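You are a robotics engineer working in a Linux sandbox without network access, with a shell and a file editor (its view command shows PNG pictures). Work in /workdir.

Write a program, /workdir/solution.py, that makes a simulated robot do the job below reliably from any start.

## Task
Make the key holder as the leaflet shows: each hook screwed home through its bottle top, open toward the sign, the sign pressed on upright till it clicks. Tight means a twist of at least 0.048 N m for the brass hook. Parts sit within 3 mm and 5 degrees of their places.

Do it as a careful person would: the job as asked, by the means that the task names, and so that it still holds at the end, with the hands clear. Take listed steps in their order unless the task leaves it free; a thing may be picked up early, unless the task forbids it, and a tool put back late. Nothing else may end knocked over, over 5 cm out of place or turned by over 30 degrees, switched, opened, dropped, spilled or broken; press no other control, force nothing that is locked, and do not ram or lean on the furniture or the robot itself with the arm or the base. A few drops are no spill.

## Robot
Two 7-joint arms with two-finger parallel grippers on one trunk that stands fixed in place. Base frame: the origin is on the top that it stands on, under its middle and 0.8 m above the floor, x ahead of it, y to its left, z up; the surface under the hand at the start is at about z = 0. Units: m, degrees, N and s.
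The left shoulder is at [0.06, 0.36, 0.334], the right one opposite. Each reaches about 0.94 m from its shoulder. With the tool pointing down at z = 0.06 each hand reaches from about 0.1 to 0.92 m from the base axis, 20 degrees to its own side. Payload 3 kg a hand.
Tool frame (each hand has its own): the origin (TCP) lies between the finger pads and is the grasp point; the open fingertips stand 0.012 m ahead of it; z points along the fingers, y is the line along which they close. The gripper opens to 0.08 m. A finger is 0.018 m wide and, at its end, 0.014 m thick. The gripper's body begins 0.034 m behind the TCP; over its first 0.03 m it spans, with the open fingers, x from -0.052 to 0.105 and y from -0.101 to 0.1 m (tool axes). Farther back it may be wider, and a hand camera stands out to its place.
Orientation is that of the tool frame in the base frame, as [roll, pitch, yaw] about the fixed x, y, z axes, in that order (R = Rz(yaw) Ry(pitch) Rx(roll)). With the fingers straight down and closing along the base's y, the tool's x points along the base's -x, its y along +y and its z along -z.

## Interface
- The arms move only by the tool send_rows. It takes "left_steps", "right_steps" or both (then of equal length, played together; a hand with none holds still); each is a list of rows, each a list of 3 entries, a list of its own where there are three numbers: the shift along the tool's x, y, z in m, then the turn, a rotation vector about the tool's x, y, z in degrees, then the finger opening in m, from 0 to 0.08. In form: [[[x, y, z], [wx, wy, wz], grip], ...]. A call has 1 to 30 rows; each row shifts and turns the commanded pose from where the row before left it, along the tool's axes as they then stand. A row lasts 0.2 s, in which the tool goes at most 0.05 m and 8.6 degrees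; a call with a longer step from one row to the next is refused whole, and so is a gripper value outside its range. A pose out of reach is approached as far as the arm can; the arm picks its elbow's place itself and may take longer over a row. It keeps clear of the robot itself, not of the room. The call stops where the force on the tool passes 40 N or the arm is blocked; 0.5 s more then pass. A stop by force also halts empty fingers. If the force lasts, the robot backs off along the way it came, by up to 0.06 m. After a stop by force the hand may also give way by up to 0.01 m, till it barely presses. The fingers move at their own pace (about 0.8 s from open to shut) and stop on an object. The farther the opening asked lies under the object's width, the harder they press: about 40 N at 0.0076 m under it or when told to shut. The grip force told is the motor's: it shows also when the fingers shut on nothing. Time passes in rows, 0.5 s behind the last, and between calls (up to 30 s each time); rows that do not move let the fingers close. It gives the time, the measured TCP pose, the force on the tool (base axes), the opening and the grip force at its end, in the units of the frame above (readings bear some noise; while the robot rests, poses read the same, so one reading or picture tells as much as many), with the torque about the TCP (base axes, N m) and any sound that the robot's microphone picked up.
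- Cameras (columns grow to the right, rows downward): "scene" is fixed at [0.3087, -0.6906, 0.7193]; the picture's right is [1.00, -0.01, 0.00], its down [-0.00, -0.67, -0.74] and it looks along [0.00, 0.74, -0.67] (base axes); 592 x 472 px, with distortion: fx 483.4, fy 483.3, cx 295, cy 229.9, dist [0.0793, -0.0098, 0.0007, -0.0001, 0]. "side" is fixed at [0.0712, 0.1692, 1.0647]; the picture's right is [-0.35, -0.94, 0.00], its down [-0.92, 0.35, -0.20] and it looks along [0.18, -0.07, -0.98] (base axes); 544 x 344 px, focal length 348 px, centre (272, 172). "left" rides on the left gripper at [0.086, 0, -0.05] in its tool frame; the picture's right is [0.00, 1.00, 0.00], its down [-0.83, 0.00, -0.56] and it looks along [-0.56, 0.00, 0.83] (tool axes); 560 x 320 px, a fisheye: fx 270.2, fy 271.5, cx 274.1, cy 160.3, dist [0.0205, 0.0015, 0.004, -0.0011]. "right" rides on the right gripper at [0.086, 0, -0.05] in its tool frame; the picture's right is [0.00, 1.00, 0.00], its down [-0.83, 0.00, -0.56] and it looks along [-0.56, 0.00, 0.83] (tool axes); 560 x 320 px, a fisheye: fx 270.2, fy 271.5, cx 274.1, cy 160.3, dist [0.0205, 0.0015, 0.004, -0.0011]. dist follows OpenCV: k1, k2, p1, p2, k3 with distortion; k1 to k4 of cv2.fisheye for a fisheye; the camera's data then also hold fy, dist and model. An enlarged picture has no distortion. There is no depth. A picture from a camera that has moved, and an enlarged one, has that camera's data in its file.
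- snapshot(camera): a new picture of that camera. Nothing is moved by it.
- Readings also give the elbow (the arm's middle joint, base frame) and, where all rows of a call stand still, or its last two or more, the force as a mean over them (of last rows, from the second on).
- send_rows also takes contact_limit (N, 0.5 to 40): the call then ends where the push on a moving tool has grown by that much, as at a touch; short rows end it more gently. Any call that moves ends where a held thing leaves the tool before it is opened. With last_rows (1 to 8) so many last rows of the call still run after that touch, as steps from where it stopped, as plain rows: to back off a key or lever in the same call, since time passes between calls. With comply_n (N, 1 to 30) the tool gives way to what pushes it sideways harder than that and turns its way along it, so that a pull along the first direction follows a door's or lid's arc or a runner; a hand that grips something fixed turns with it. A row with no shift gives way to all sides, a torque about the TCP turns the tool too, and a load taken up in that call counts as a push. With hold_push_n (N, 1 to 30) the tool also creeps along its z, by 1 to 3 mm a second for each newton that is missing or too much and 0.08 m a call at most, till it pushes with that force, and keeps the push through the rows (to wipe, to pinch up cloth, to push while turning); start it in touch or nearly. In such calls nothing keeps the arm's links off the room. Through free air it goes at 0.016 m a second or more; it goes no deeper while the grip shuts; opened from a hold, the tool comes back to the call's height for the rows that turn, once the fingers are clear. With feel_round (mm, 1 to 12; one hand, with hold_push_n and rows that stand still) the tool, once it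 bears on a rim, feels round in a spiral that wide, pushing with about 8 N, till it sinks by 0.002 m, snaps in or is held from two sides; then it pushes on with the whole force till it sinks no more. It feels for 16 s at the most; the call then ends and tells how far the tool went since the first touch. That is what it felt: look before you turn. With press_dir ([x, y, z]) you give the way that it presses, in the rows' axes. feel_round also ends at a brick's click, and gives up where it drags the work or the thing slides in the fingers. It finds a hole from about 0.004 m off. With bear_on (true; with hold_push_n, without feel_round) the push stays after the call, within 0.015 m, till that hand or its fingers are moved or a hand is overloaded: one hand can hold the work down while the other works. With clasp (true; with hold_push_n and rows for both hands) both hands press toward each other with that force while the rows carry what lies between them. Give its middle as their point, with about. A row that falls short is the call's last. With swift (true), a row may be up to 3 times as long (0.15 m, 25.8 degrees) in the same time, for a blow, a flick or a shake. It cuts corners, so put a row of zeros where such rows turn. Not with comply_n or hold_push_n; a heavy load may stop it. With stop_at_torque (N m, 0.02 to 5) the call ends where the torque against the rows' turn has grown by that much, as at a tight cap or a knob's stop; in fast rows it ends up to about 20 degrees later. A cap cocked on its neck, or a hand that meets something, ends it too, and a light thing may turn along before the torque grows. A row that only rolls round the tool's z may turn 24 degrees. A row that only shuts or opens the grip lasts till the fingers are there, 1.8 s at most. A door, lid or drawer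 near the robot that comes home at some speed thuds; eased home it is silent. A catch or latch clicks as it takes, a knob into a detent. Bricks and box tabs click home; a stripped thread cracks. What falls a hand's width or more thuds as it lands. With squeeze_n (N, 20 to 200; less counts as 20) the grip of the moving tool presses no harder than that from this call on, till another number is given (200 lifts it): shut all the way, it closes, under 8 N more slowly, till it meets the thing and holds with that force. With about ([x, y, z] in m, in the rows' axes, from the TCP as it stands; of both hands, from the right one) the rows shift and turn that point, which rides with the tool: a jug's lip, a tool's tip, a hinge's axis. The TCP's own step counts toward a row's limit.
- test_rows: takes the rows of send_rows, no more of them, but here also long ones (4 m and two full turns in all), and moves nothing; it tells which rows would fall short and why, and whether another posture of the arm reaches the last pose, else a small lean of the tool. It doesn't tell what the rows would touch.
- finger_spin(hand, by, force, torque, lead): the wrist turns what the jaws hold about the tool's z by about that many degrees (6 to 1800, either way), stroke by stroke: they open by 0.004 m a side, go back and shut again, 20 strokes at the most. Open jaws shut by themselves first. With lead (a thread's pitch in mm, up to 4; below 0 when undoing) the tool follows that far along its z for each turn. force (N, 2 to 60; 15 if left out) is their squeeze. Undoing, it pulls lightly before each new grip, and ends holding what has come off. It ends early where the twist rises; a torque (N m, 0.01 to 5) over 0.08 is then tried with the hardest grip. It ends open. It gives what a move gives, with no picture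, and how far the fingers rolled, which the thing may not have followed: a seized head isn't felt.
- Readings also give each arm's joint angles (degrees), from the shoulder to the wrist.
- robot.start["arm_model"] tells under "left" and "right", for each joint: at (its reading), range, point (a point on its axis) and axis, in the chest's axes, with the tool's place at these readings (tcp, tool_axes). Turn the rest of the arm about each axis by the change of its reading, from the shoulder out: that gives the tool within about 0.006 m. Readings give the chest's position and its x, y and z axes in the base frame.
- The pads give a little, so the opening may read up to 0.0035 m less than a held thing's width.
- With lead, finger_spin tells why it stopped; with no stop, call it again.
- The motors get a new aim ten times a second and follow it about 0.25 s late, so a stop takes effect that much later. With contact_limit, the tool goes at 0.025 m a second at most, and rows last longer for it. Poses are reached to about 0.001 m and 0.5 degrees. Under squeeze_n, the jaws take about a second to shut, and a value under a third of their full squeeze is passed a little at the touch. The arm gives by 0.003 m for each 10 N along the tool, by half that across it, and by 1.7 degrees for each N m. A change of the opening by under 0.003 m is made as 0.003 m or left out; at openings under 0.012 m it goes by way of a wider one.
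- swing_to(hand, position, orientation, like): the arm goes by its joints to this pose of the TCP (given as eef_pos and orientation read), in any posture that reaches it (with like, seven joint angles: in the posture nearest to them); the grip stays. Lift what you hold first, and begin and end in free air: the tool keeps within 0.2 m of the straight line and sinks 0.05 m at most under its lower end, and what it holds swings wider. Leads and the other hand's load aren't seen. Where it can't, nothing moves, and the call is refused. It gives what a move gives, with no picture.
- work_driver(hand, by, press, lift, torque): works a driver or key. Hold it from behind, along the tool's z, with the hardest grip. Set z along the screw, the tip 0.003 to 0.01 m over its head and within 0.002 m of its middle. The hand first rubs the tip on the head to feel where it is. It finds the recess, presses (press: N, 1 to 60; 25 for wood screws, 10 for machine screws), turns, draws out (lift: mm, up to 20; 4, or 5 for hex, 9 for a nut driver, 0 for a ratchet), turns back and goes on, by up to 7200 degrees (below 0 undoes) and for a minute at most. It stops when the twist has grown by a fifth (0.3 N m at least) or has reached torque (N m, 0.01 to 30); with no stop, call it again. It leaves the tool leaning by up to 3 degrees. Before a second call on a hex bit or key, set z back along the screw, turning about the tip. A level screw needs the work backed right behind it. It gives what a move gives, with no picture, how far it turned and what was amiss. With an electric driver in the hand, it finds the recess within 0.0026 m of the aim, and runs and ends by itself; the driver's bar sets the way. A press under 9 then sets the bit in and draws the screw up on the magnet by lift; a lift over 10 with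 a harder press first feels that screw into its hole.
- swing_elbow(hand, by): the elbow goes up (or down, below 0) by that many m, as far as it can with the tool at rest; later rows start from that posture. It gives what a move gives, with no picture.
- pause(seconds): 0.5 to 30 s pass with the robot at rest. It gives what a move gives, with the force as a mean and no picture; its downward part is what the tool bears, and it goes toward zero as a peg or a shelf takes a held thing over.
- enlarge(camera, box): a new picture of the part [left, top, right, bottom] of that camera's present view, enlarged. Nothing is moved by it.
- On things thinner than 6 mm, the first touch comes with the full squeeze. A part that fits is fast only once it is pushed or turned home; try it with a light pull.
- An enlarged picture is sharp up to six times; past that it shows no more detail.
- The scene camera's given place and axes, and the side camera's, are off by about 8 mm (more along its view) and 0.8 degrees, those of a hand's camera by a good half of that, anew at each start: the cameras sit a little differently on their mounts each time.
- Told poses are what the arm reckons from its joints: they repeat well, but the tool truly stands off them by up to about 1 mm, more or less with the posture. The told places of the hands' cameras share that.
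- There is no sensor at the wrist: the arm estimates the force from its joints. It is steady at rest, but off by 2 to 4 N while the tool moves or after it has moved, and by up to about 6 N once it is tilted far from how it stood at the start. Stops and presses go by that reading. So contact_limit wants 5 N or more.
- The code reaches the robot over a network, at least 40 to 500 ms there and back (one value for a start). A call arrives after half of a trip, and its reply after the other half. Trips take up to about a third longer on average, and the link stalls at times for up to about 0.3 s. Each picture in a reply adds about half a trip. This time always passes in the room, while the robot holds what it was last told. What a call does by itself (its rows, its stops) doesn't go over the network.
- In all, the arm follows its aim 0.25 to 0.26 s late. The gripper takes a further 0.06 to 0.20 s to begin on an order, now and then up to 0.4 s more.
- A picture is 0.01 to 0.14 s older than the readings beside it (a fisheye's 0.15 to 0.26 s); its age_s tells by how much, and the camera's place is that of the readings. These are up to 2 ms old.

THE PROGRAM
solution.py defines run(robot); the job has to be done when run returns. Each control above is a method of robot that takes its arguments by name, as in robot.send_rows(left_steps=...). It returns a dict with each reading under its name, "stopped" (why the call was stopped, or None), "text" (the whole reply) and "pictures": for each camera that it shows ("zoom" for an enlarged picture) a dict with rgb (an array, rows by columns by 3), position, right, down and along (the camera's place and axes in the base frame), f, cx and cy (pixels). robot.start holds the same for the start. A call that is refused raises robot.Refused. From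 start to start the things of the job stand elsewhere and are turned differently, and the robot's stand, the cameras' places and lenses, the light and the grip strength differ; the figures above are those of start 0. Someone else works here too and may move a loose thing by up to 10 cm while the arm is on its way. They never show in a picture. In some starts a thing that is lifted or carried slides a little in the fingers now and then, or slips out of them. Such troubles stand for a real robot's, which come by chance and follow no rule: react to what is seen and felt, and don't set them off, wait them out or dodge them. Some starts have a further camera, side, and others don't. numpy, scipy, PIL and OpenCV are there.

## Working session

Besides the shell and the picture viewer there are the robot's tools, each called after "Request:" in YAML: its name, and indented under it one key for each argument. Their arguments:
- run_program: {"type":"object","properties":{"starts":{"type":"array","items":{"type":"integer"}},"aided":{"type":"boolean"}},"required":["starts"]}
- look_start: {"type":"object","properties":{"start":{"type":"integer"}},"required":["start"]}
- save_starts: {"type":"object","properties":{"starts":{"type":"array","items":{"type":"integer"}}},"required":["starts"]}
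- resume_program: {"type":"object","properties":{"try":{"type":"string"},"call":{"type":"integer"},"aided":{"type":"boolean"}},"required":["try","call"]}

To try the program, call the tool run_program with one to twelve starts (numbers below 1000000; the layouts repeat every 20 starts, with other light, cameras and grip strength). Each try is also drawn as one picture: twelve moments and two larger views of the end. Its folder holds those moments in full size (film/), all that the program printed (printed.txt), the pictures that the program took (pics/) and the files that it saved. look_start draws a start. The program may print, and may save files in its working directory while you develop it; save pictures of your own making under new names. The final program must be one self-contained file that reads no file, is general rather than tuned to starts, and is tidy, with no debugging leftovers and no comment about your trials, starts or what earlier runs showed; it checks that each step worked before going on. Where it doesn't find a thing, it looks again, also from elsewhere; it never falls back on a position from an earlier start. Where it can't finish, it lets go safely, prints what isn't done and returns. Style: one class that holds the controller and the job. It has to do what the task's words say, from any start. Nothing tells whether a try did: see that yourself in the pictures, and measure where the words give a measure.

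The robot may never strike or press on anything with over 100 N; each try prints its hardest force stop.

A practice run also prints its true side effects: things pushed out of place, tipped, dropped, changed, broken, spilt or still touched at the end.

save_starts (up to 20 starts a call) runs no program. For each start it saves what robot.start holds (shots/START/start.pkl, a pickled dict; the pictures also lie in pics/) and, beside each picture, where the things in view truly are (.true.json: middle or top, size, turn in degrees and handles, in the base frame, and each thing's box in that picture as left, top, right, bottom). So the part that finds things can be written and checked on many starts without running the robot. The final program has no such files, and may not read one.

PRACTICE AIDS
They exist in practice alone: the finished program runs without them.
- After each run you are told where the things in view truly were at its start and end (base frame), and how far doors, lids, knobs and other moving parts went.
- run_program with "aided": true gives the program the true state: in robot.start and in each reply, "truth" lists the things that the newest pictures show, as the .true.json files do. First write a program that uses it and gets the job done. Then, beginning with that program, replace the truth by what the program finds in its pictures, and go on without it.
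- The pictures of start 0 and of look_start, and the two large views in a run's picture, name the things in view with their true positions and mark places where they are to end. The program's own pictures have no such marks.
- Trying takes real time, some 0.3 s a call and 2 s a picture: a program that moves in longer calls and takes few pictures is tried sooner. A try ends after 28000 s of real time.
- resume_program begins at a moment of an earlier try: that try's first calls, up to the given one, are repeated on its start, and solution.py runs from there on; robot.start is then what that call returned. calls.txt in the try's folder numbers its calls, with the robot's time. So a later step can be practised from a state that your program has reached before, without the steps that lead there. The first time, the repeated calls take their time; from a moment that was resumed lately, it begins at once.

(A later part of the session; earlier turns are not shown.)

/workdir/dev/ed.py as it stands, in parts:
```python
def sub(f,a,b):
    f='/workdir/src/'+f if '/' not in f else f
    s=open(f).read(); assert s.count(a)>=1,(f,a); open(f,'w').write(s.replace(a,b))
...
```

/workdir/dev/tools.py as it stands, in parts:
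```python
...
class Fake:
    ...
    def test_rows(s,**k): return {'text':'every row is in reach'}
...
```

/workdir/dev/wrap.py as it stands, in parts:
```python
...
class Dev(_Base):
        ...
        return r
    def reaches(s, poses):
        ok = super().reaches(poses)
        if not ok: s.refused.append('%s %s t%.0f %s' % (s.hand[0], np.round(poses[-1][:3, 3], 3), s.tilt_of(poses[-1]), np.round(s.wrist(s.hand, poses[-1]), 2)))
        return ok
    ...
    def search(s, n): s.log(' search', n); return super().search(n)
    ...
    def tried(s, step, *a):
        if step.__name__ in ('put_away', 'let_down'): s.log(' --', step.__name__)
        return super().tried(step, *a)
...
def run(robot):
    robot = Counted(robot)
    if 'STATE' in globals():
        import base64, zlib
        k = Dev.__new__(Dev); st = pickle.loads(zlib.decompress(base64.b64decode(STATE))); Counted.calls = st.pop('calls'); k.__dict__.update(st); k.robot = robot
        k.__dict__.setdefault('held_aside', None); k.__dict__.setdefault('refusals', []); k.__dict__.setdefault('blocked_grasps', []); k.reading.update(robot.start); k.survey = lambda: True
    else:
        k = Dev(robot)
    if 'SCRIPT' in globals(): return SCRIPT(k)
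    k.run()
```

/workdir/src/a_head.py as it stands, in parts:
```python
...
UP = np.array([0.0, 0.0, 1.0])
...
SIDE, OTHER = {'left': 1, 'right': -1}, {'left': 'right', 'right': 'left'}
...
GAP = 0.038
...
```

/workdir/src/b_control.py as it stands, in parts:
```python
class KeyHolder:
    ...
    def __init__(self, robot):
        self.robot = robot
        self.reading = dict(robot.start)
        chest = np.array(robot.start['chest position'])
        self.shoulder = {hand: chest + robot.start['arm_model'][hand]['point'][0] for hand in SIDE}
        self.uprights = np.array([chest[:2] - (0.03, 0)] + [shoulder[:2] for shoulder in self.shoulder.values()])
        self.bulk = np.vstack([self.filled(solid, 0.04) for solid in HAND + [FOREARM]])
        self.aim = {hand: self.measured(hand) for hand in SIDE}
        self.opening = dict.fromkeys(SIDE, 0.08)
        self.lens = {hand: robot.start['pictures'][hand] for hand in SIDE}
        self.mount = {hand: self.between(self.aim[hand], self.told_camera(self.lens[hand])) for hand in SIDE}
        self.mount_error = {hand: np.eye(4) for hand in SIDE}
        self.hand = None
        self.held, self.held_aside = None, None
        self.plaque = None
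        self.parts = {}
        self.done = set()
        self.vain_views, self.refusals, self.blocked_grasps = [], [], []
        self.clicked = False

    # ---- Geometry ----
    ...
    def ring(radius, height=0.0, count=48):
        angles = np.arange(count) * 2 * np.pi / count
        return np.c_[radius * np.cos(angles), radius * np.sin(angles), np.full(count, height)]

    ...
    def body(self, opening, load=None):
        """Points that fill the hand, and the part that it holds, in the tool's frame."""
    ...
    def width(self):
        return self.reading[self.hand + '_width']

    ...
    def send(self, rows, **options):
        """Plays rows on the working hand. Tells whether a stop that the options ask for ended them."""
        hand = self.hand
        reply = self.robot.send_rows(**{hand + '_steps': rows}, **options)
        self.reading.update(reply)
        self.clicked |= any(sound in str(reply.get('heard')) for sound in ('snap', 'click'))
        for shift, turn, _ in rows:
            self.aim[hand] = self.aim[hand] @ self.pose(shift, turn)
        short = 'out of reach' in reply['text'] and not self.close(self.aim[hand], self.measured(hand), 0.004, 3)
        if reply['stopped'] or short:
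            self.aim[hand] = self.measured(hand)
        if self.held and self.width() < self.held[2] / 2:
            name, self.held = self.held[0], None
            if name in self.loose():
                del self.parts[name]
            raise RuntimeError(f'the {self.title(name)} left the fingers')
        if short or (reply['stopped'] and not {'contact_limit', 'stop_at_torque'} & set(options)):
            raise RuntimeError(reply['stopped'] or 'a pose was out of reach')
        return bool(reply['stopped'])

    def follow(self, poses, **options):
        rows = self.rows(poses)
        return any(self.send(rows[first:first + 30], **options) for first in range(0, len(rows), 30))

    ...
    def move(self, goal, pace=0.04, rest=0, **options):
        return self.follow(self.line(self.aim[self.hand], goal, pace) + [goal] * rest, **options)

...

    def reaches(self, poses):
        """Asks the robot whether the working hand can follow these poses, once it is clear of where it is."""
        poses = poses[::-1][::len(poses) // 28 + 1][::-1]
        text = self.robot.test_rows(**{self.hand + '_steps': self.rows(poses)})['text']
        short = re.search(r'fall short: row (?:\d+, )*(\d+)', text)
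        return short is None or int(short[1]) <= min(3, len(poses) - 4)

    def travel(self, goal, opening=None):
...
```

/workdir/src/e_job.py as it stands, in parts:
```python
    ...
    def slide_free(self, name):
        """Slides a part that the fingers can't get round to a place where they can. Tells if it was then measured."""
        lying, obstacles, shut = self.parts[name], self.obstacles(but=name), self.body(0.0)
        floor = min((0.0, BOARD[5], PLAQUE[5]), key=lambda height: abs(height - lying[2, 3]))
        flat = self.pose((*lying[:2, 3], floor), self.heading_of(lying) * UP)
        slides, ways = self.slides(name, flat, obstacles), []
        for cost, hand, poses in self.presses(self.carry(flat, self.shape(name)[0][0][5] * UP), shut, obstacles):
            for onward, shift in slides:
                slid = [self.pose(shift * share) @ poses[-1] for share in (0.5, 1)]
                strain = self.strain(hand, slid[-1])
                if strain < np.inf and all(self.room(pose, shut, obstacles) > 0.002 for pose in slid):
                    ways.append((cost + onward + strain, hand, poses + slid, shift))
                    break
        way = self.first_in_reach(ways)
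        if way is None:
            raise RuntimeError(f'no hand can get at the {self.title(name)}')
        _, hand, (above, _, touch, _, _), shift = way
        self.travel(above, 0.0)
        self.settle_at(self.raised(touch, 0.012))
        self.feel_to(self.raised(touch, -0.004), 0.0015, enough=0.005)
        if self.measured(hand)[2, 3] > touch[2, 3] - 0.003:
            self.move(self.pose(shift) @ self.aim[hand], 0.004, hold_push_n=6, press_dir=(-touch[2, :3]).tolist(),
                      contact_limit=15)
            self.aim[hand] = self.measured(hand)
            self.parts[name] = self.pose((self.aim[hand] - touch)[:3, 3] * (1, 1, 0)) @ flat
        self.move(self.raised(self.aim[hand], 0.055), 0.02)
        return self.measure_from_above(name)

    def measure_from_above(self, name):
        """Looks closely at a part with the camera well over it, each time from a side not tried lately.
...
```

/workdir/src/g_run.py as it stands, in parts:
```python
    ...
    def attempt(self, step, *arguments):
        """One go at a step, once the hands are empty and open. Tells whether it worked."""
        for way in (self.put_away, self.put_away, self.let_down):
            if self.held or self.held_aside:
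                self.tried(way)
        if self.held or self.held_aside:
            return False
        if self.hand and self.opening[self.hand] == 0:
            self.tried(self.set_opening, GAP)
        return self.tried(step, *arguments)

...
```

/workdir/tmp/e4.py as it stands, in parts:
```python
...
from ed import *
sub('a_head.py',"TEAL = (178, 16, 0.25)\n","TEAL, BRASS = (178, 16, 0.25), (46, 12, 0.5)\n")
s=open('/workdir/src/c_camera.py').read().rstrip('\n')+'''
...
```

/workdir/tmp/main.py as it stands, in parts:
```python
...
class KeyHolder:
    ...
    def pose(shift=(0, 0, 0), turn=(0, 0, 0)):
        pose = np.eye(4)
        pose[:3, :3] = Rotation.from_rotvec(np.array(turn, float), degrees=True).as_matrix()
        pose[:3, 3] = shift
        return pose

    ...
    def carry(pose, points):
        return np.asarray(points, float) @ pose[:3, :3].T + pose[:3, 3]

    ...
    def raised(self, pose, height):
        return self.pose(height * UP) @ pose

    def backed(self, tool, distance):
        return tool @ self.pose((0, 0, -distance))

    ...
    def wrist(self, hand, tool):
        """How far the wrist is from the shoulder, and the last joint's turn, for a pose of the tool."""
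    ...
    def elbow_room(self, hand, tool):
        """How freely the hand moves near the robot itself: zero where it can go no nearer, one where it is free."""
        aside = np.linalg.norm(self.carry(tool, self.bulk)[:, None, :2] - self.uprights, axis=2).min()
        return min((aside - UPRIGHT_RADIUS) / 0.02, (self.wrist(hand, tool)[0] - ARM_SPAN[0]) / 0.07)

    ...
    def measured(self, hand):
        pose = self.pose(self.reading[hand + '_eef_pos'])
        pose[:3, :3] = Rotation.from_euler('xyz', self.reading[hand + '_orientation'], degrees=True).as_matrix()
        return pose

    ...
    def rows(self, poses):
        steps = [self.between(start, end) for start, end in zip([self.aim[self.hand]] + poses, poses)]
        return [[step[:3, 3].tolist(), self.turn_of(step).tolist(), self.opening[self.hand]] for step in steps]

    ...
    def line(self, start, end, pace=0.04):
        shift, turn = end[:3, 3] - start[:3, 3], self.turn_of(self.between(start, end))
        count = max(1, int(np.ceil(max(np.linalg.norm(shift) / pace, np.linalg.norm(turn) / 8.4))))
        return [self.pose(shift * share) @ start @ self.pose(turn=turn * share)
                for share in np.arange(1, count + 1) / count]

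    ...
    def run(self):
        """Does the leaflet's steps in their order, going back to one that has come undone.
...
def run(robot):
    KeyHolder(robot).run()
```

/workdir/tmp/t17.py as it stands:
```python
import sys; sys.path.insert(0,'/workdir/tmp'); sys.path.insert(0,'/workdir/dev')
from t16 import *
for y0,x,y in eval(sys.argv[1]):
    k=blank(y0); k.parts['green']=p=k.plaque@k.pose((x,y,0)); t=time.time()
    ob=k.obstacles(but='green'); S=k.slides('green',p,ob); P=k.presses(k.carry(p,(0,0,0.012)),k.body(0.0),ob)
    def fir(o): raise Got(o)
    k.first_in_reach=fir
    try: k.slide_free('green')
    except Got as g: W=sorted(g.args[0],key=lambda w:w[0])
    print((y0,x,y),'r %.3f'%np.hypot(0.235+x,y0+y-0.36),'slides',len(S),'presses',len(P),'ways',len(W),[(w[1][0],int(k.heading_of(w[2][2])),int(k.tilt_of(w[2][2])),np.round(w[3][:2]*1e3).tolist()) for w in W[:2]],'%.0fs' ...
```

```bash
cd /workdir && grep -h "went wrong" runs/039_start*/printed.txt | sort | uniq -c | sort -rn; for s in 110 108 102; do echo == $s; cat runs/039_start$s/printed.txt | cut -c1-250; done
```

```text
     12 A step went wrong: the green top doesn't show clearly
      3 A step went wrong: a pose was out of reach
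      1 A step went wrong: stopped in row 12 (right hand): the arm was blocked (arm near the robot's body); the commanded pose is now the measured one
      1 A step went wrong: stopped in row 1 (right hand): the force on the tool passed its limit at 76 N (the readings are from after the stop); the commanded pose is now the measured one
== 110
A step went wrong: a pose was out of reach
The key holder is made.
== 108
A step went wrong: a pose was out of reach
A step went wrong: a pose was out of reach
The key holder is made.
== 102
A step went wrong: stopped in row 12 (right hand): the arm was blocked (arm near the robot's body); the commanded pose is now the measured one
The key holder is made.
```

```bash
cd /workdir && cat > tmp/scr.txt <<'EOF'
VERBOSE=0; HOOKS=[]
def SCRIPT(k):
    k.aim={h:k.measured(h) for h in SIDE}; k.hand='left'; k.opening={'left':0.0,'right':GAP}
    t=k.aim['left']; print(np.round(t,3), k.reading['left_joint angles'], k.reading['left_elbow'])
    print('room', k.elbow_room('left',t), k.wrist('left',t), np.linalg.norm(k.carry(t,k.bulk)[:,None,:2]-k.uprights,axis=2).min(0))
    def T(name,goal):
        txt=k.robot.test_rows(left_steps=k.rows(k.line(t,goal,0.01)))['text']; print(name, txt[:200].replace('\n',' '))
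    T('up',k.raised(t,0.05)); T('back',k.backed(t,0.05))
    for a in range(0,360,45): T('dir %d'%a, k.pose(k.pose(turn=a*UP)[:3,0]*0.04)@t)
    for a in range(0,360,45): T('dir up %d'%a, k.pose(k.pose(turn=a*UP)[:3,0]*0.03+0.03*UP)@t)
    T('zero',t)
EOF
python3 dev/tools.py "$(cat tmp/scr.txt)" 042_start119 128
```

```text
(no output)
```

Request:
resume_program:
  try: "043_start119"
  call: 145
  aided: true

```text
start 119: the program ran to its end; ended at 230 s after 19 calls; force stops 0; side effects: keys top green is still touched; picture: runs/044_start119/film.png
truly, at the start (base frame, m): drilled red top middle [0.41, 0.415, 0.013], turned -41.0 degrees; drilled orange top middle [0.199, 0.183, 0.015], turned 46.0 degrees; drilled yellow top middle [0.201, 0.298, 0.015], turned -39.0 degrees; drilled green top middle [0.259, 0.415, 0.013], turned 8.0 degrees; drilled blue top middle [0.357, 0.418, 0.012], turned 87.0 degrees; brass hook middle [0.425, 0.21, 0.061], turned -90.0 degrees; brass hook middle [0.425, 0.135, 0.061], turned -90.0 degrees; brass hook middle [0.425, 0.06, 0.061], turned -90.0 degrees; brass hook middle [0.425, -0.015, 0.061], turned -90.0 degrees; brass hook middle [0.425, -0.09, 0.061], turned -90.0 degrees; white sign middle [0.253, -0.192, 0.016], turned 149.0 degrees; key holder leaflet middle [0.694, 0.189, 0.133], turned -88.0 degrees; silver top board middle [0.36, 0.695, 0.024], turned -88.0 degrees; key holder board middle [0.33, 0.06, 0.017], turned -90.0 degrees; teal plaque middle [0.295, 0.06, 0.022], turned -90.0 degrees; wooden hanger middle [0.668, 0.699, 0.006], turned -88.0 degrees
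truly, at the end (base frame, m): drilled red top middle [0.273, 0.21, 0.029], turned -123.0 degrees; drilled orange top middle [0.273, 0.134, 0.029], turned 31.0 degrees; drilled yellow top middle [0.273, 0.06, 0.029], turned -39.0 degrees; drilled green top middle [0.192, 0.467, 0.006], turned -12.0 degrees; drilled blue top middle [0.357, 0.418, 0.012], turned 87.0 degrees; brass hook middle [0.425, 0.21, 0.061], turned -90.0 degrees; brass hook middle [0.425, 0.135, 0.061], turned -90.0 degrees; brass hook middle [0.425, 0.06, 0.061], turned -90.0 degrees; brass hook middle [0.425, -0.015, 0.061], turned -90.0 degrees; brass hook middle [0.425, -0.09, 0.061], turned -90.0 degrees; white sign middle [0.253, -0.192, 0.016], turned 149.0 degrees; bit holder middle [0.57, -0.501, 0.189], turned to 0.0 degrees (shut 0.0, open 360.0); direction switch middle [0.483, -0.459, 0.16], slid to 0.0 (shut 0.0, open 0.008); cordless screwdriver middle [0.488, -0.457, 0.13], turned -28.0 degrees; screwdriver trigger middle [0.498, -0.462, 0.14], slid to -0.0 (shut 0.0, open 0.008); silver top board middle [0.36, 0.695, 0.024], turned -88.0 degrees
truly, parts that move: bit holder turns from 0 (shut) to 360 (open) degrees: 0 at the start, 0 to 0 on the way, 0 at the end; direction switch slides from 0 (shut) to 8 (open) mm: 0 at the start, 0 to 0 on the way, 0 at the end; screwdriver trigger slides from 0 (shut) to 8 (open) mm: -0 at the start, -0 to -0 on the way, -0 at the end
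9  0.027]
 [ 0.     0.     0.     1.   ]] [83.5, -12.1, -134.5, 173.7, -22.6, 29.6, 18.3] [0.1041, 0.4889, 0.6309]
room 0.1407135694270617 (np.float64(0.20984994985989433), np.float64(183.35380292197829)) [0.44813128 0.1037323  0.77202562]
up left hand would fall short: row 1, 2, 3, 4, 5 (row 1: the arm would meet the robot's body; short by 0.01 m and 0.0 degrees; another posture of the arm reaches the last pose)
back every row is in reach
dir 0 every row is in reach
dir 45 every row is in reach
dir 90 every row is in reach
dir 135 left hand would fall short: row 1, 2, 3, 4, 5 (row 1: the arm would meet the robot's body; short by 0.008 m and 0.0 degrees; another posture of the arm reaches the last pose)
dir 180 left hand would fall short: row 1, 2, 3, 4, 5 (row 1: the arm would meet the robot's body; short by 0.008 m and 0.0 degrees; no clear posture reaches the last pose from here; it does with the tool tur
dir 225 left hand would fall short: row 1, 2, 3, 4, 5 (row 1: the arm would meet the robot's body; short by 0.008 m and 0.0 degrees; no clear posture reaches the last pose from here; it does with the tool tur
dir 270 left hand would fall short: row 1, 2, 3, 4 (row 1: the arm would meet the robot's body; short by 0.01 m and 0.0 degrees; no clear posture reaches the last pose from here; it does with the tool turned 
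dir 315 every row is in reach
dir up 0 every row is in reach
dir up 45 every row is in reach
dir up 90 every row is in reach
dir up 135 left hand would fall short: row 1, 2, 3, 4, 5 (row 1: the arm would meet the robot's body; short by 0.008 m and 0.0 degrees; another posture of the arm reaches the last pose)
dir up 180 left hand would fall short: row 1, 2, 3, 4, 5 (row 1: the arm would meet the robot's body; short by 0.009 m and 0.0 degrees; no clear posture reaches the last pose from here; it does with the tool tur
dir up 225 left hand would fall short: row 1, 2, 3, 4, 5 (row 1: the arm would meet the robot's body; short by 0.009 m and 0.0 degrees; no clear posture reaches the last pose from here; it does with the tool tur
dir up 270 left hand would fall short: row 1, 2, 3, 4, 5 (row 1: the arm would meet the robot's body; short by 0.008 m and 0.0 degrees; no clear posture reaches the last pose from here; it does with the tool tur
dir up 315 left hand would fall short: row 1, 2, 3, 4, 5 (row 1: the arm would meet the robot's body; short by 0.008 m and 0.0 degrees; another posture of the arm reaches the last pose)
zero every row is in reach
```

```bash
cd /workdir && cp -r src tmp/src_bak_0040 && cat > tmp/e1.py <<'EOF'
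import sys; sys.path.insert(0,'/workdir/dev')
from ed import *
sub('a_head.py',"        self.clicked = False\n","        self.clicked = self.cramped = False\n")
sub('b_control.py',"""        if reply['stopped'] or short:
            self.aim[hand] = self.measured(hand)
""","""        self.cramped |= short or 'blocked' in str(reply['stopped'])
        if reply['stopped'] or short:
            self.aim[hand] = self.measured(hand)
""")
sub('b_control.py',"""    def reaches(self, poses):
        \"\"\"Asks the robot whether the working hand can follow these poses, once it is clear of where it is.\"\"\"
        poses = poses[::-1][::len(poses) // 28 + 1][::-1]
        text = self.robot.test_rows(**{self.hand + '_steps': self.rows(poses)})['text']
        short = re.search(r'fall short: row (?:\\d+, )*(\\d+)', text)
        return short is None or int(short[1]) <= min(3, len(poses) - 4)
""","""    def reaches(self, poses, leeway=3):
        \"\"\"Asks the robot whether the working hand can follow these poses; a few of the first may fall short.\"\"\"
        poses = poses[::-1][::len(poses) // 28 + 1][::-1]
        text = self.robot.test_rows(**{self.hand + '_steps': self.rows(poses)})['text']
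        short = re.search(r'fall short: row (?:\\d+, )*(\\d+)', text)
        return short is None or int(short[1]) <= min(leeway, len(poses) - 4)

    def ease_out(self):
        \"\"\"Frees a hand that has come to the edge of the arm's range, by a short move up and away from that edge.\"\"\"
        hand, start, self.cramped = self.hand, self.aim[self.hand], False
        points, obstacles = self.body(self.width(), self.held), self.obstacles()
        shifts = [-0.06 * start[:3, 2], *self.ring(0.02, 0.055, 8), *self.ring(0.05, 0.035, 8)]
        ways = []
        for shift in shifts:
            poses = self.line(start, self.pose(shift) @ start, 0.01)
            room = min(self.room(pose, points, obstacles) for pose in poses)
            ways.append((min(self.strain(hand, poses[-1]), 2) + 3 * max(0.0, 1 - room / 0.003), poses))
        for _, poses in sorted(ways, key=lambda way: way[0]):
            if self.reaches(poses, leeway=0):
                return self.follow(poses, contact_limit=10)
        return False
""")
sub('g_run.py',"""        \"\"\"One go at a step, once the hands are empty and open. Tells whether it worked.\"\"\"
""","""        \"\"\"One go at a step, once the hands are free to move, empty and open. Tells whether it worked.\"\"\"
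        if self.cramped:
            self.tried(self.ease_out)
""")
sub('e_job.py',"""                slid = [self.pose(shift * share) @ poses[-1] for share in (0.5, 1)]
                strain = self.strain(hand, slid[-1])
                if strain < np.inf and all(self.room(pose, shut, obstacles) > 0.002 for pose in slid):
                    ways.append((cost + onward + strain, hand, poses + slid, shift))
""","""                slid = [self.pose(shift * share) @ poses[-1] for share in (0.5, 1)]
                slid.append(self.backed(slid[-1], 0.055))
                strain = max(self.strain(hand, pose) for pose in slid)
                if strain < 0.7 and all(self.room(pose, shut, obstacles) > 0.002 for pose in slid):
                    ways.append((cost + onward + 2 * strain, hand, poses + slid, shift))
""")
sub('e_job.py',"_, hand, (above, _, touch, _, _), shift = way","_, hand, (above, _, touch, *_), shift = way")
sub('e_job.py',"        self.move(self.raised(self.aim[hand], 0.055), 0.02)\n        return self.measure_from_above(name)","        self.move(self.backed(self.aim[hand], 0.055), 0.02)\n        return self.measure_from_above(name)")
EOF
python3 tmp/e1.py && sed -i 's/def reaches(s, poses):/def reaches(s, poses, **kw):/; s/ok = super().reaches(poses)/ok = super().reaches(poses, **kw)/' dev/wrap.py && sed -i "s/k.__dict__.setdefault('held_aside', None);/k.__dict__.setdefault('held_aside', None); k.__dict__.setdefault('cramped', False); k.refused = [];/" dev/wrap.py && grep -n "refused" dev/wrap.py | head; python3 tmp/t17.py "[(.06,-.103,.422),(.06,-.09,.40),(.06,-.06,.40),(.06,-.13,.38),(.01,-.10,.41),(-.09,-.1,-.39)]"
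```

```text
(0.06, -0.103, 0.422) r 0.180 slides 6 presses 16 ways 16 [('l', -135, 29, [35.0, -35.0]), ('l', -120, 30, [35.0, -35.0])] 14s
(0.06, -0.09, 0.4) r 0.176 slides 15 presses 36 ways 36 [('l', -135, 29, [130.0, 0.0]), ('l', 180, 37, [130.0, 0.0])] 19s
(0.06, -0.06, 0.4) r 0.202 slides 24 presses 88 ways 88 [('l', 180, 29, [100.0, 0.0]), ('l', -120, 30, [100.0, 0.0])] 23s
(0.06, -0.13, 0.38) r 0.132 slides 4 presses 13 ways 12 [('l', -165, 45, [70.0, 0.0]), ('l', -165, 45, [70.0, 0.0])] 12s
(0.01, -0.1, 0.41) r 0.148 slides 11 presses 18 ways 18 [('r', 150, 37, [43.0, -25.0]), ('r', 150, 37, [43.0, -25.0])] 15s
(-0.09, -0.1, -0.39) r 0.851 slides 47 presses 57 ways 57 [('r', 119, 37, [11.0, -11.0]), ('r', 119, 37, [11.0, -11.0])] 30sTraceback (most recent call last):
  File "/workdir/tmp/e1.py", line 3, in <module>
    sub('a_head.py',"        self.clicked = False\n","        self.clicked = self.cramped = False\n")
    ~~~^^^^^^^^^^^^^^^^^^^^^^^^^^^^^^^^^^^^^^^^^^^^^^^^^^^^^^^^^^^^^^^^^^^^^^^^^^^^^^^^^^^^^^^^^^^^^^
  File "/workdir/dev/ed.py", line 3, in sub
    s=open(f).read(); assert s.count(a)>=1,(f,a); open(f,'w').write(s.replace(a,b))
                             ^^^^^^^^^^^^^
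AssertionError: ('/workdir/src/a_head.py', '        self.clicked = False\n')
```

```bash
cd /workdir && sed -i "s/sub('a_head.py',\"        self.clicked/sub('b_control.py',\"        self.clicked/" tmp/e1.py && python3 tmp/e1.py && sed -i 's/def reaches(s, poses):/def reaches(s, poses, **kw):/; s/ok = super().reaches(poses)/ok = super().reaches(poses, **kw)/' dev/wrap.py && sed -i "s/k.__dict__.setdefault('held_aside', None);/k.__dict__.setdefault('held_aside', None); k.__dict__.setdefault('cramped', False);/; s/    n = 0$/    n = 0; refused = []/" dev/wrap.py && grep -n "refused\|cramped" dev/wrap.py | cut -c1-200; grep -n "cramped" src/*.py; python3 tmp/t17.py "[(.06,-.103,.422),(.06,-.09,.40),(.06,-.06,.40),(.06,-.13,.38),(.01,-.10,.41)]"
```

```text
6:    n = 0; refused = []
59:        s.refused = []; r = super().first_in_reach(options)
60:        if s.refused or r is None: s.log('  refused %d of %d' % (len(s.refused), len(options)), s.refused[:2], 'FAILED' if r is None else '')
64:        if not ok: s.refused.append('%s %s t%.0f %s' % (s.hand[0], np.round(poses[-1][:3, 3], 3), s.tilt_of(poses[-1]), np.round(s.wrist(s.hand, poses[-1]), 2)))
145:        k.__dict__.setdefault('held_aside', None); k.__dict__.setdefault('cramped', False); k.__dict__.setdefault('refusals', []); k.__dict__.setdefault('blocked_grasps', []); k.reading.update(rob
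src/b_control.py:23:        self.clicked = self.cramped = False
src/b_control.py:183:        self.cramped |= short or 'blocked' in str(reply['stopped'])
src/b_control.py:278:        hand, start, self.cramped = self.hand, self.aim[self.hand], False
src/g_run.py:58:        if self.cramped:
(0.06, -0.103, 0.422) r 0.180 slides 6 presses 16 ways 16 [('l', -135, 29, [35.0, -35.0]), ('l', -120, 30, [35.0, -35.0])] 18s
(0.06, -0.09, 0.4) r 0.176 slides 15 presses 36 ways 36 [('l', -135, 29, [130.0, 0.0]), ('l', 180, 37, [130.0, 0.0])] 26s
(0.06, -0.06, 0.4) r 0.202 slides 24 presses 88 ways 88 [('l', 180, 29, [100.0, 0.0]), ('l', -120, 30, [100.0, 0.0])] 27s
(0.06, -0.13, 0.38) r 0.132 slides 4 presses 13 ways 12 [('l', -165, 45, [70.0, 0.0]), ('l', -165, 45, [70.0, 0.0])] 14s
(0.01, -0.1, 0.41) r 0.148 slides 11 presses 18 ways 18 [('r', 150, 37, [43.0, -25.0]), ('r', 150, 37, [43.0, -25.0])] 16s
```

```bash
cd /workdir && sed -i "s/self.cramped |= short or/self.cramped = short or/" src/b_control.py && ls runs/043_start119/s*.pkl | head -5 && cat > tmp/scr.txt <<'EOF'
VERBOSE=0; HOOKS=[]
def SCRIPT(k):
    k.aim={h:k.measured(h) for h in SIDE}; k.hand='left'; k.opening={'left':0.0,'right':GAP}; k.cramped=True; k.run()
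EOF
python3 dev/tools.py "$(cat tmp/scr.txt)" 043_start119 145
```

```text
runs/043_start119/s0128.pkl
runs/043_start119/s0145.pkl
runs/043_start119/s0148.pkl
runs/043_start119/s0150.pkl
runs/043_start119/s0152.pkl
```

Request:
resume_program:
  try: "043_start119"
  call: 145
  aided: true

```text
start 119: the program ran to its end; ended at 396 s after 104 calls; force stops 0; side effects: none; picture: runs/045_start119/film.png
truly, at the start (base frame, m): drilled red top middle [0.41, 0.415, 0.013], turned -41.0 degrees; drilled orange top middle [0.199, 0.183, 0.015], turned 46.0 degrees; drilled yellow top middle [0.201, 0.298, 0.015], turned -39.0 degrees; drilled green top middle [0.259, 0.415, 0.013], turned 8.0 degrees; drilled blue top middle [0.357, 0.418, 0.012], turned 87.0 degrees; brass hook middle [0.425, 0.21, 0.061], turned -90.0 degrees; brass hook middle [0.425, 0.135, 0.061], turned -90.0 degrees; brass hook middle [0.425, 0.06, 0.061], turned -90.0 degrees; brass hook middle [0.425, -0.015, 0.061], turned -90.0 degrees; brass hook middle [0.425, -0.09, 0.061], turned -90.0 degrees; white sign middle [0.253, -0.192, 0.016], turned 149.0 degrees; key holder leaflet middle [0.694, 0.189, 0.133], turned -88.0 degrees; silver top board middle [0.36, 0.695, 0.024], turned -88.0 degrees; key holder board middle [0.33, 0.06, 0.017], turned -90.0 degrees; teal plaque middle [0.295, 0.06, 0.022], turned -90.0 degrees; wooden hanger middle [0.668, 0.699, 0.006], turned -88.0 degrees
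truly, at the end (base frame, m): drilled red top middle [0.274, 0.21, 0.029], turned -123.0 degrees; drilled orange top middle [0.273, 0.135, 0.029], turned 31.0 degrees; drilled yellow top middle [0.273, 0.06, 0.029], turned -39.0 degrees; drilled green top middle [0.273, -0.016, 0.029], turned -86.0 degrees; drilled blue top middle [0.273, -0.09, 0.029], turned -18.0 degrees; brass hook middle [0.425, 0.21, 0.061], turned -90.0 degrees; brass hook middle [0.425, 0.135, 0.061], turned -90.0 degrees; brass hook middle [0.425, 0.06, 0.061], turned -90.0 degrees; brass hook middle [0.425, -0.015, 0.061], turned -90.0 degrees; brass hook middle [0.425, -0.09, 0.061], turned -90.0 degrees; white sign middle [0.328, 0.059, 0.034], turned -90.0 degrees; bit holder middle [0.57, -0.501, 0.189], turned to 0.0 degrees (shut 0.0, open 360.0); direction switch middle [0.483, -0.459, 0.16], slid to 0.0 (shut 0.0, open 0.008); cordless screwdriver middle [0.488, -0.457, 0.13], turned -28.0 degrees; screwdriver trigger middle [0.498, -0.462, 0.14], slid to -0.0 (shut 0.0, open 0.008); sponge middle [0.475, -0.65, 0.016]
truly, parts that move: bit holder turns from 0 (shut) to 360 (open) degrees: 0 at the start, 0 to 0 on the way, 0 at the end; direction switch slides from 0 (shut) to 8 (open) mm: 0 at the start, 0 to 0 on the way, 0 at the end; screwdriver trigger slides from 0 (shut) to 8 (open) mm: -0 at the start, -0 to -0 on the way, -0 at the end
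[258]   MOVED green [0.193 0.467 0.006] [0.199 0.468 0.006] 0
[289]   MOVED green [0.199 0.468 0.006] [0.317 0.468 0.006] 0
[290]   MOVED green [0.317 0.468 0.006] [0.328 0.468 0.006] 0
The key holder is made.
```

```bash
cd /workdir && cat runs/045_start119/log.txt | cut -c1-260 | head -90
```

```text
[229] == <lambda> call 145
[232]     l 7 {'contact_limit': 10} at [239.2 464.8  61.6] off [-0.4 -0.3 -0.3] F [-1.2, 0.3, 0.5] w 0.0 Tz -0.06 hd -135.2 
[233] == -> True
[233] == seat_top green call 148
[233]   refused 0 of 0 [] FAILED
[236]   noticed green [194.7 465.    5.1] tilt 0.0 err [ 1.7 -1.  -0.9] ttilt 0
[236]  #2 top green  [192.6 466.7   6.6] tilt 0.7 err [-0.4  0.7  0.6] ttilt 0 share 1.00 
[236]   refused 0 of 0 [] FAILED
[236]   refused 0 of 0 [] FAILED
[236]  slide free green
[257]     l 11 C at [195.9 464.8  26.9] off [-0.1 -0.9  4. ] F [-0.3, 0.8, 0.8] w 0.0 Tz 0.04 hd -150.4 STOP 10 (left
[258]     l 30 {'hold_push_n': 6, 'press_dir': [-0.5, -1.2246467991473535e-16, 0.8660254037844389], 'contact_limit': 15} at [199.8 465.   27. ] off [-114.3    0.2    0.1] F [-0.3, 0.3, 1.7] w 0.0 Tz -0.02 hd -150.4 STOP 3 (left
[258]   MOVED green [0.193 0.467 0.006] [0.199 0.468 0.006] 0
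[261]  #4 top green  [198.  468.2   6.8] tilt 0.2 err [-1.   0.2  0.8] ttilt 0 share 1.00 
[261]   refused 0 of 0 [] FAILED
[261]   refused 0 of 0 [] FAILED
[261]  slide free green
[283]     l 11 C at [196.8 467.9  27.2] off [0.  0.9 4.3] F [0.2, -0.1, 1.3] w 0.0 Tz 0.14 hd -134.5 STOP 10 (left
[289]     l 30 {'hold_push_n': 6, 'press_dir': [-0.49999999999999994, -1.2246467991473532e-16, 0.8660254037844387], 'contact_limit': 15} at [315.1 467.6  26.8] off [ 0.1 -0.3 -0.4] F [-2.1, -0.5, 4.9] w 0.0 Tz 0.16 hd -134.4 
[289]   MOVED green [0.199 0.468 0.006] [0.317 0.468 0.006] 0
[290]     l 3 {'hold_push_n': 6, 'press_dir': [-0.49999999999999994, -1.2246467991473532e-16, 0.8660254037844387], 'contact_limit': 15} at [326.2 467.4  26.8] off [-0.6 -0.5 -0.4] F [-2.6, 0.5, 3.2] w 0.0 Tz -0.01 hd -134.6 
[290]   MOVED green [0.317 0.468 0.006] [0.328 0.468 0.006] 0
[294]  #6 top green  [327.9 467.2   6.4] tilt 0.2 err [-1.1  0.2  0.4] ttilt 0 share 1.00 
[299]  #8 top green  [328.2 467.4   5.4] tilt 0.2 err [-0.8  0.4 -0.6] ttilt 0 share 0.95 
[306]     l 7 C at [328.7 467.1  16.4] off [ 0.5 -0.3 -0.3] F [-0.4, 1.9, 2.8] w 0.0384 Tz 0.0 hd -90.1 
[308]  picked green left tilt 0 lean 0 heading -90 w 0.0288
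[313]  #9 top green held [273.8 -15.7  64.2] tilt 0.5 err [-0.2  0.3 -0.8] ttilt 1 share 0.98 slid [ 0.5  0.3 -0.1]
[313]   seat [-0.2 -0.7  0.7] share 0.97
[318]     l 9 C at [272.9 -16.3  39.4] off [ 0.4 -0.4  0.6] F [-0.3, 1.1, 2.0] w 0.0288 Tz 0.15 hd -165.0 
[321]  #12 top green  [272.3 -16.1  28.7] tilt 0.2 err [-0.7 -0.1 -0.3] ttilt 0 share 1.00 
[321] == -> True
[321] == seat_top blue call 197
[328]  #14 top blue  [356.2 418.4  10.7] tilt 25.9 err [-0.8  0.4 -1.3] ttilt 26 share 0.96 
[336]     l 7 C at [356.  423.1  21.2] off [-0.2 -0.2  0.3] F [-1.4, -0.1, 0.0] w 0.0378 Tz 0.31 hd -90.0 
[338]  picked blue left tilt 30 lean 4 heading -90 w 0.0291
[342]  #15 top blue held [272.5 -89.7  65.9] tilt 1.0 err [ 0.5 -0.7 -1.1] ttilt 0 share 0.98 slid [-0.3  0.7  0.3]
[342]   seat [-0.1 -0.9  0.8] share 0.89
[347]     l 9 C at [272.5 -90.8  39.9] off [ 0.  -0.1  0.9] F [-1.1, 0.8, 3.1] w 0.0291 Tz 0.13 hd 165.1 
[350]  #18 top blue  [272.8 -90.3  28.6] tilt 0.1 err [-0.2 -0.3 -0.4] ttilt 0 share 1.00 
[350] == -> True
[350] == mount_sign sign call 219
[358]  #20 sign  [ 252.  -192.4   15.1] tilt 0.1 yaw 149.1 err [-1.  -0.4 -0.9] ttilt 0 tyaw 149.0 share 0.95
[364]     l 7 C at [ 219.  -173.2   26.3] off [-0.8  0.   0.3] F [-0.8, 1.1, 0.9] w 0.0378 Tz 0.31 hd -30.7 
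[365]    shut w 0.0294
[366]  picked sign left tilt 0 lean 0 heading -31 w 0.0294
[370]  #21 sign held [282.4  59.2  83.7] tilt 0.3 yaw -89.7 err [ 0.4 -1.8 -1.3] ttilt 0 tyaw -90.0 share 0.94
[370]  #22 pegs (([ 0.2, -1.8,  0.3]), (-90.08))
[377]     l 12 C at [327.7  21.4  45.2] off [0.3 0.1 1.7] F [-1.4, 0.3, 3.0] w 0.0294 Tz 0.19 hd 89.5 STOP 12 (left
[380]  #24 sign  [327.9  58.7  34.4] tilt 0.4 yaw -90.1 err [-0.1 -1.3 -0.6] ttilt 0 tyaw -90.0 share 0.95
[385]    shut w 0.0
[389]     l 7 C at [326.8  60.2  53.8] off [-0.4  0.1  4.7] F [-0.2, 0.7, 0.9] w 0.0 Tz 0.17 hd 179.7 heard: snap STOP 7 (left
[390] == -> True
[390] == fix_hook red hook call 247
[392] == -> True
[392] == fix_hook orange hook call 248
[392] == -> True
[392] == fix_hook yellow hook call 248
[392] == -> True
[392] == fix_hook green hook call 248
[392] == -> True
[392] == fix_hook blue hook call 248
[392] == -> True
[392] == park call 248
[396] == -> True
```

```bash
cd /workdir && cat > tmp/scr.txt <<'EOF'
VERBOSE=0; HOOKS=[]
def SCRIPT(k):
    k.aim={h:k.measured(h) for h in SIDE}; k.hand='left'; k.opening={'left':0.08,'right':GAP}; k.run()
EOF
python3 dev/tools.py "$(cat tmp/scr.txt)" 042_start119 128
```

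```text
(no output)
```

Request:
resume_program:
  try: "039_start119"
  call: 128
  aided: true

```text
start 119: the program ran to its end; ended at 375 s after 113 calls; force stops 0; side effects: none; picture: runs/046_start119/film.png
truly, at the start (base frame, m): drilled red top middle [0.41, 0.415, 0.013], turned -41.0 degrees; drilled orange top middle [0.199, 0.183, 0.015], turned 46.0 degrees; drilled yellow top middle [0.201, 0.298, 0.015], turned -39.0 degrees; drilled green top middle [0.259, 0.415, 0.013], turned 8.0 degrees; drilled blue top middle [0.357, 0.418, 0.012], turned 87.0 degrees; brass hook middle [0.425, 0.21, 0.061], turned -90.0 degrees; brass hook middle [0.425, 0.135, 0.061], turned -90.0 degrees; brass hook middle [0.425, 0.06, 0.061], turned -90.0 degrees; brass hook middle [0.425, -0.015, 0.061], turned -90.0 degrees; brass hook middle [0.425, -0.09, 0.061], turned -90.0 degrees; white sign middle [0.253, -0.192, 0.016], turned 149.0 degrees; key holder leaflet middle [0.694, 0.189, 0.133], turned -88.0 degrees; silver top board middle [0.36, 0.695, 0.024], turned -88.0 degrees; key holder board middle [0.33, 0.06, 0.017], turned -90.0 degrees; teal plaque middle [0.295, 0.06, 0.022], turned -90.0 degrees; wooden hanger middle [0.668, 0.699, 0.006], turned -88.0 degrees
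truly, at the end (base frame, m): drilled red top middle [0.273, 0.21, 0.029], turned -123.0 degrees; drilled orange top middle [0.273, 0.135, 0.029], turned 31.0 degrees; drilled yellow top middle [0.273, 0.06, 0.029], turned -39.0 degrees; drilled green top middle [0.273, -0.016, 0.029], turned -42.0 degrees; drilled blue top middle [0.273, -0.09, 0.029], turned -18.0 degrees; brass hook middle [0.425, 0.21, 0.061], turned -90.0 degrees; brass hook middle [0.425, 0.135, 0.061], turned -90.0 degrees; brass hook middle [0.425, 0.06, 0.061], turned -90.0 degrees; brass hook middle [0.425, -0.015, 0.061], turned -90.0 degrees; brass hook middle [0.425, -0.09, 0.061], turned -90.0 degrees; white sign middle [0.327, 0.059, 0.034], turned -90.0 degrees; bit holder middle [0.57, -0.501, 0.189], turned to 0.0 degrees (shut 0.0, open 360.0); direction switch middle [0.483, -0.459, 0.16], slid to 0.0 (shut 0.0, open 0.008); cordless screwdriver middle [0.488, -0.457, 0.13], turned -28.0 degrees; screwdriver trigger middle [0.498, -0.462, 0.14], slid to -0.0 (shut 0.0, open 0.008); sponge middle [0.475, -0.65, 0.016]
truly, parts that move: bit holder turns from 0 (shut) to 360 (open) degrees: 0 at the start, 0 to 0 on the way, 0 at the end; direction switch slides from 0 (shut) to 8 (open) mm: 0 at the start, 0 to 0 on the way, 0 at the end; screwdriver trigger slides from 0 (shut) to 8 (open) mm: -0 at the start, -0 to -0 on the way, -0 at the end
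[233]   MOVED green [0.192 0.483 0.006] [0.226 0.448 0.006] 0
The key holder is made.
```

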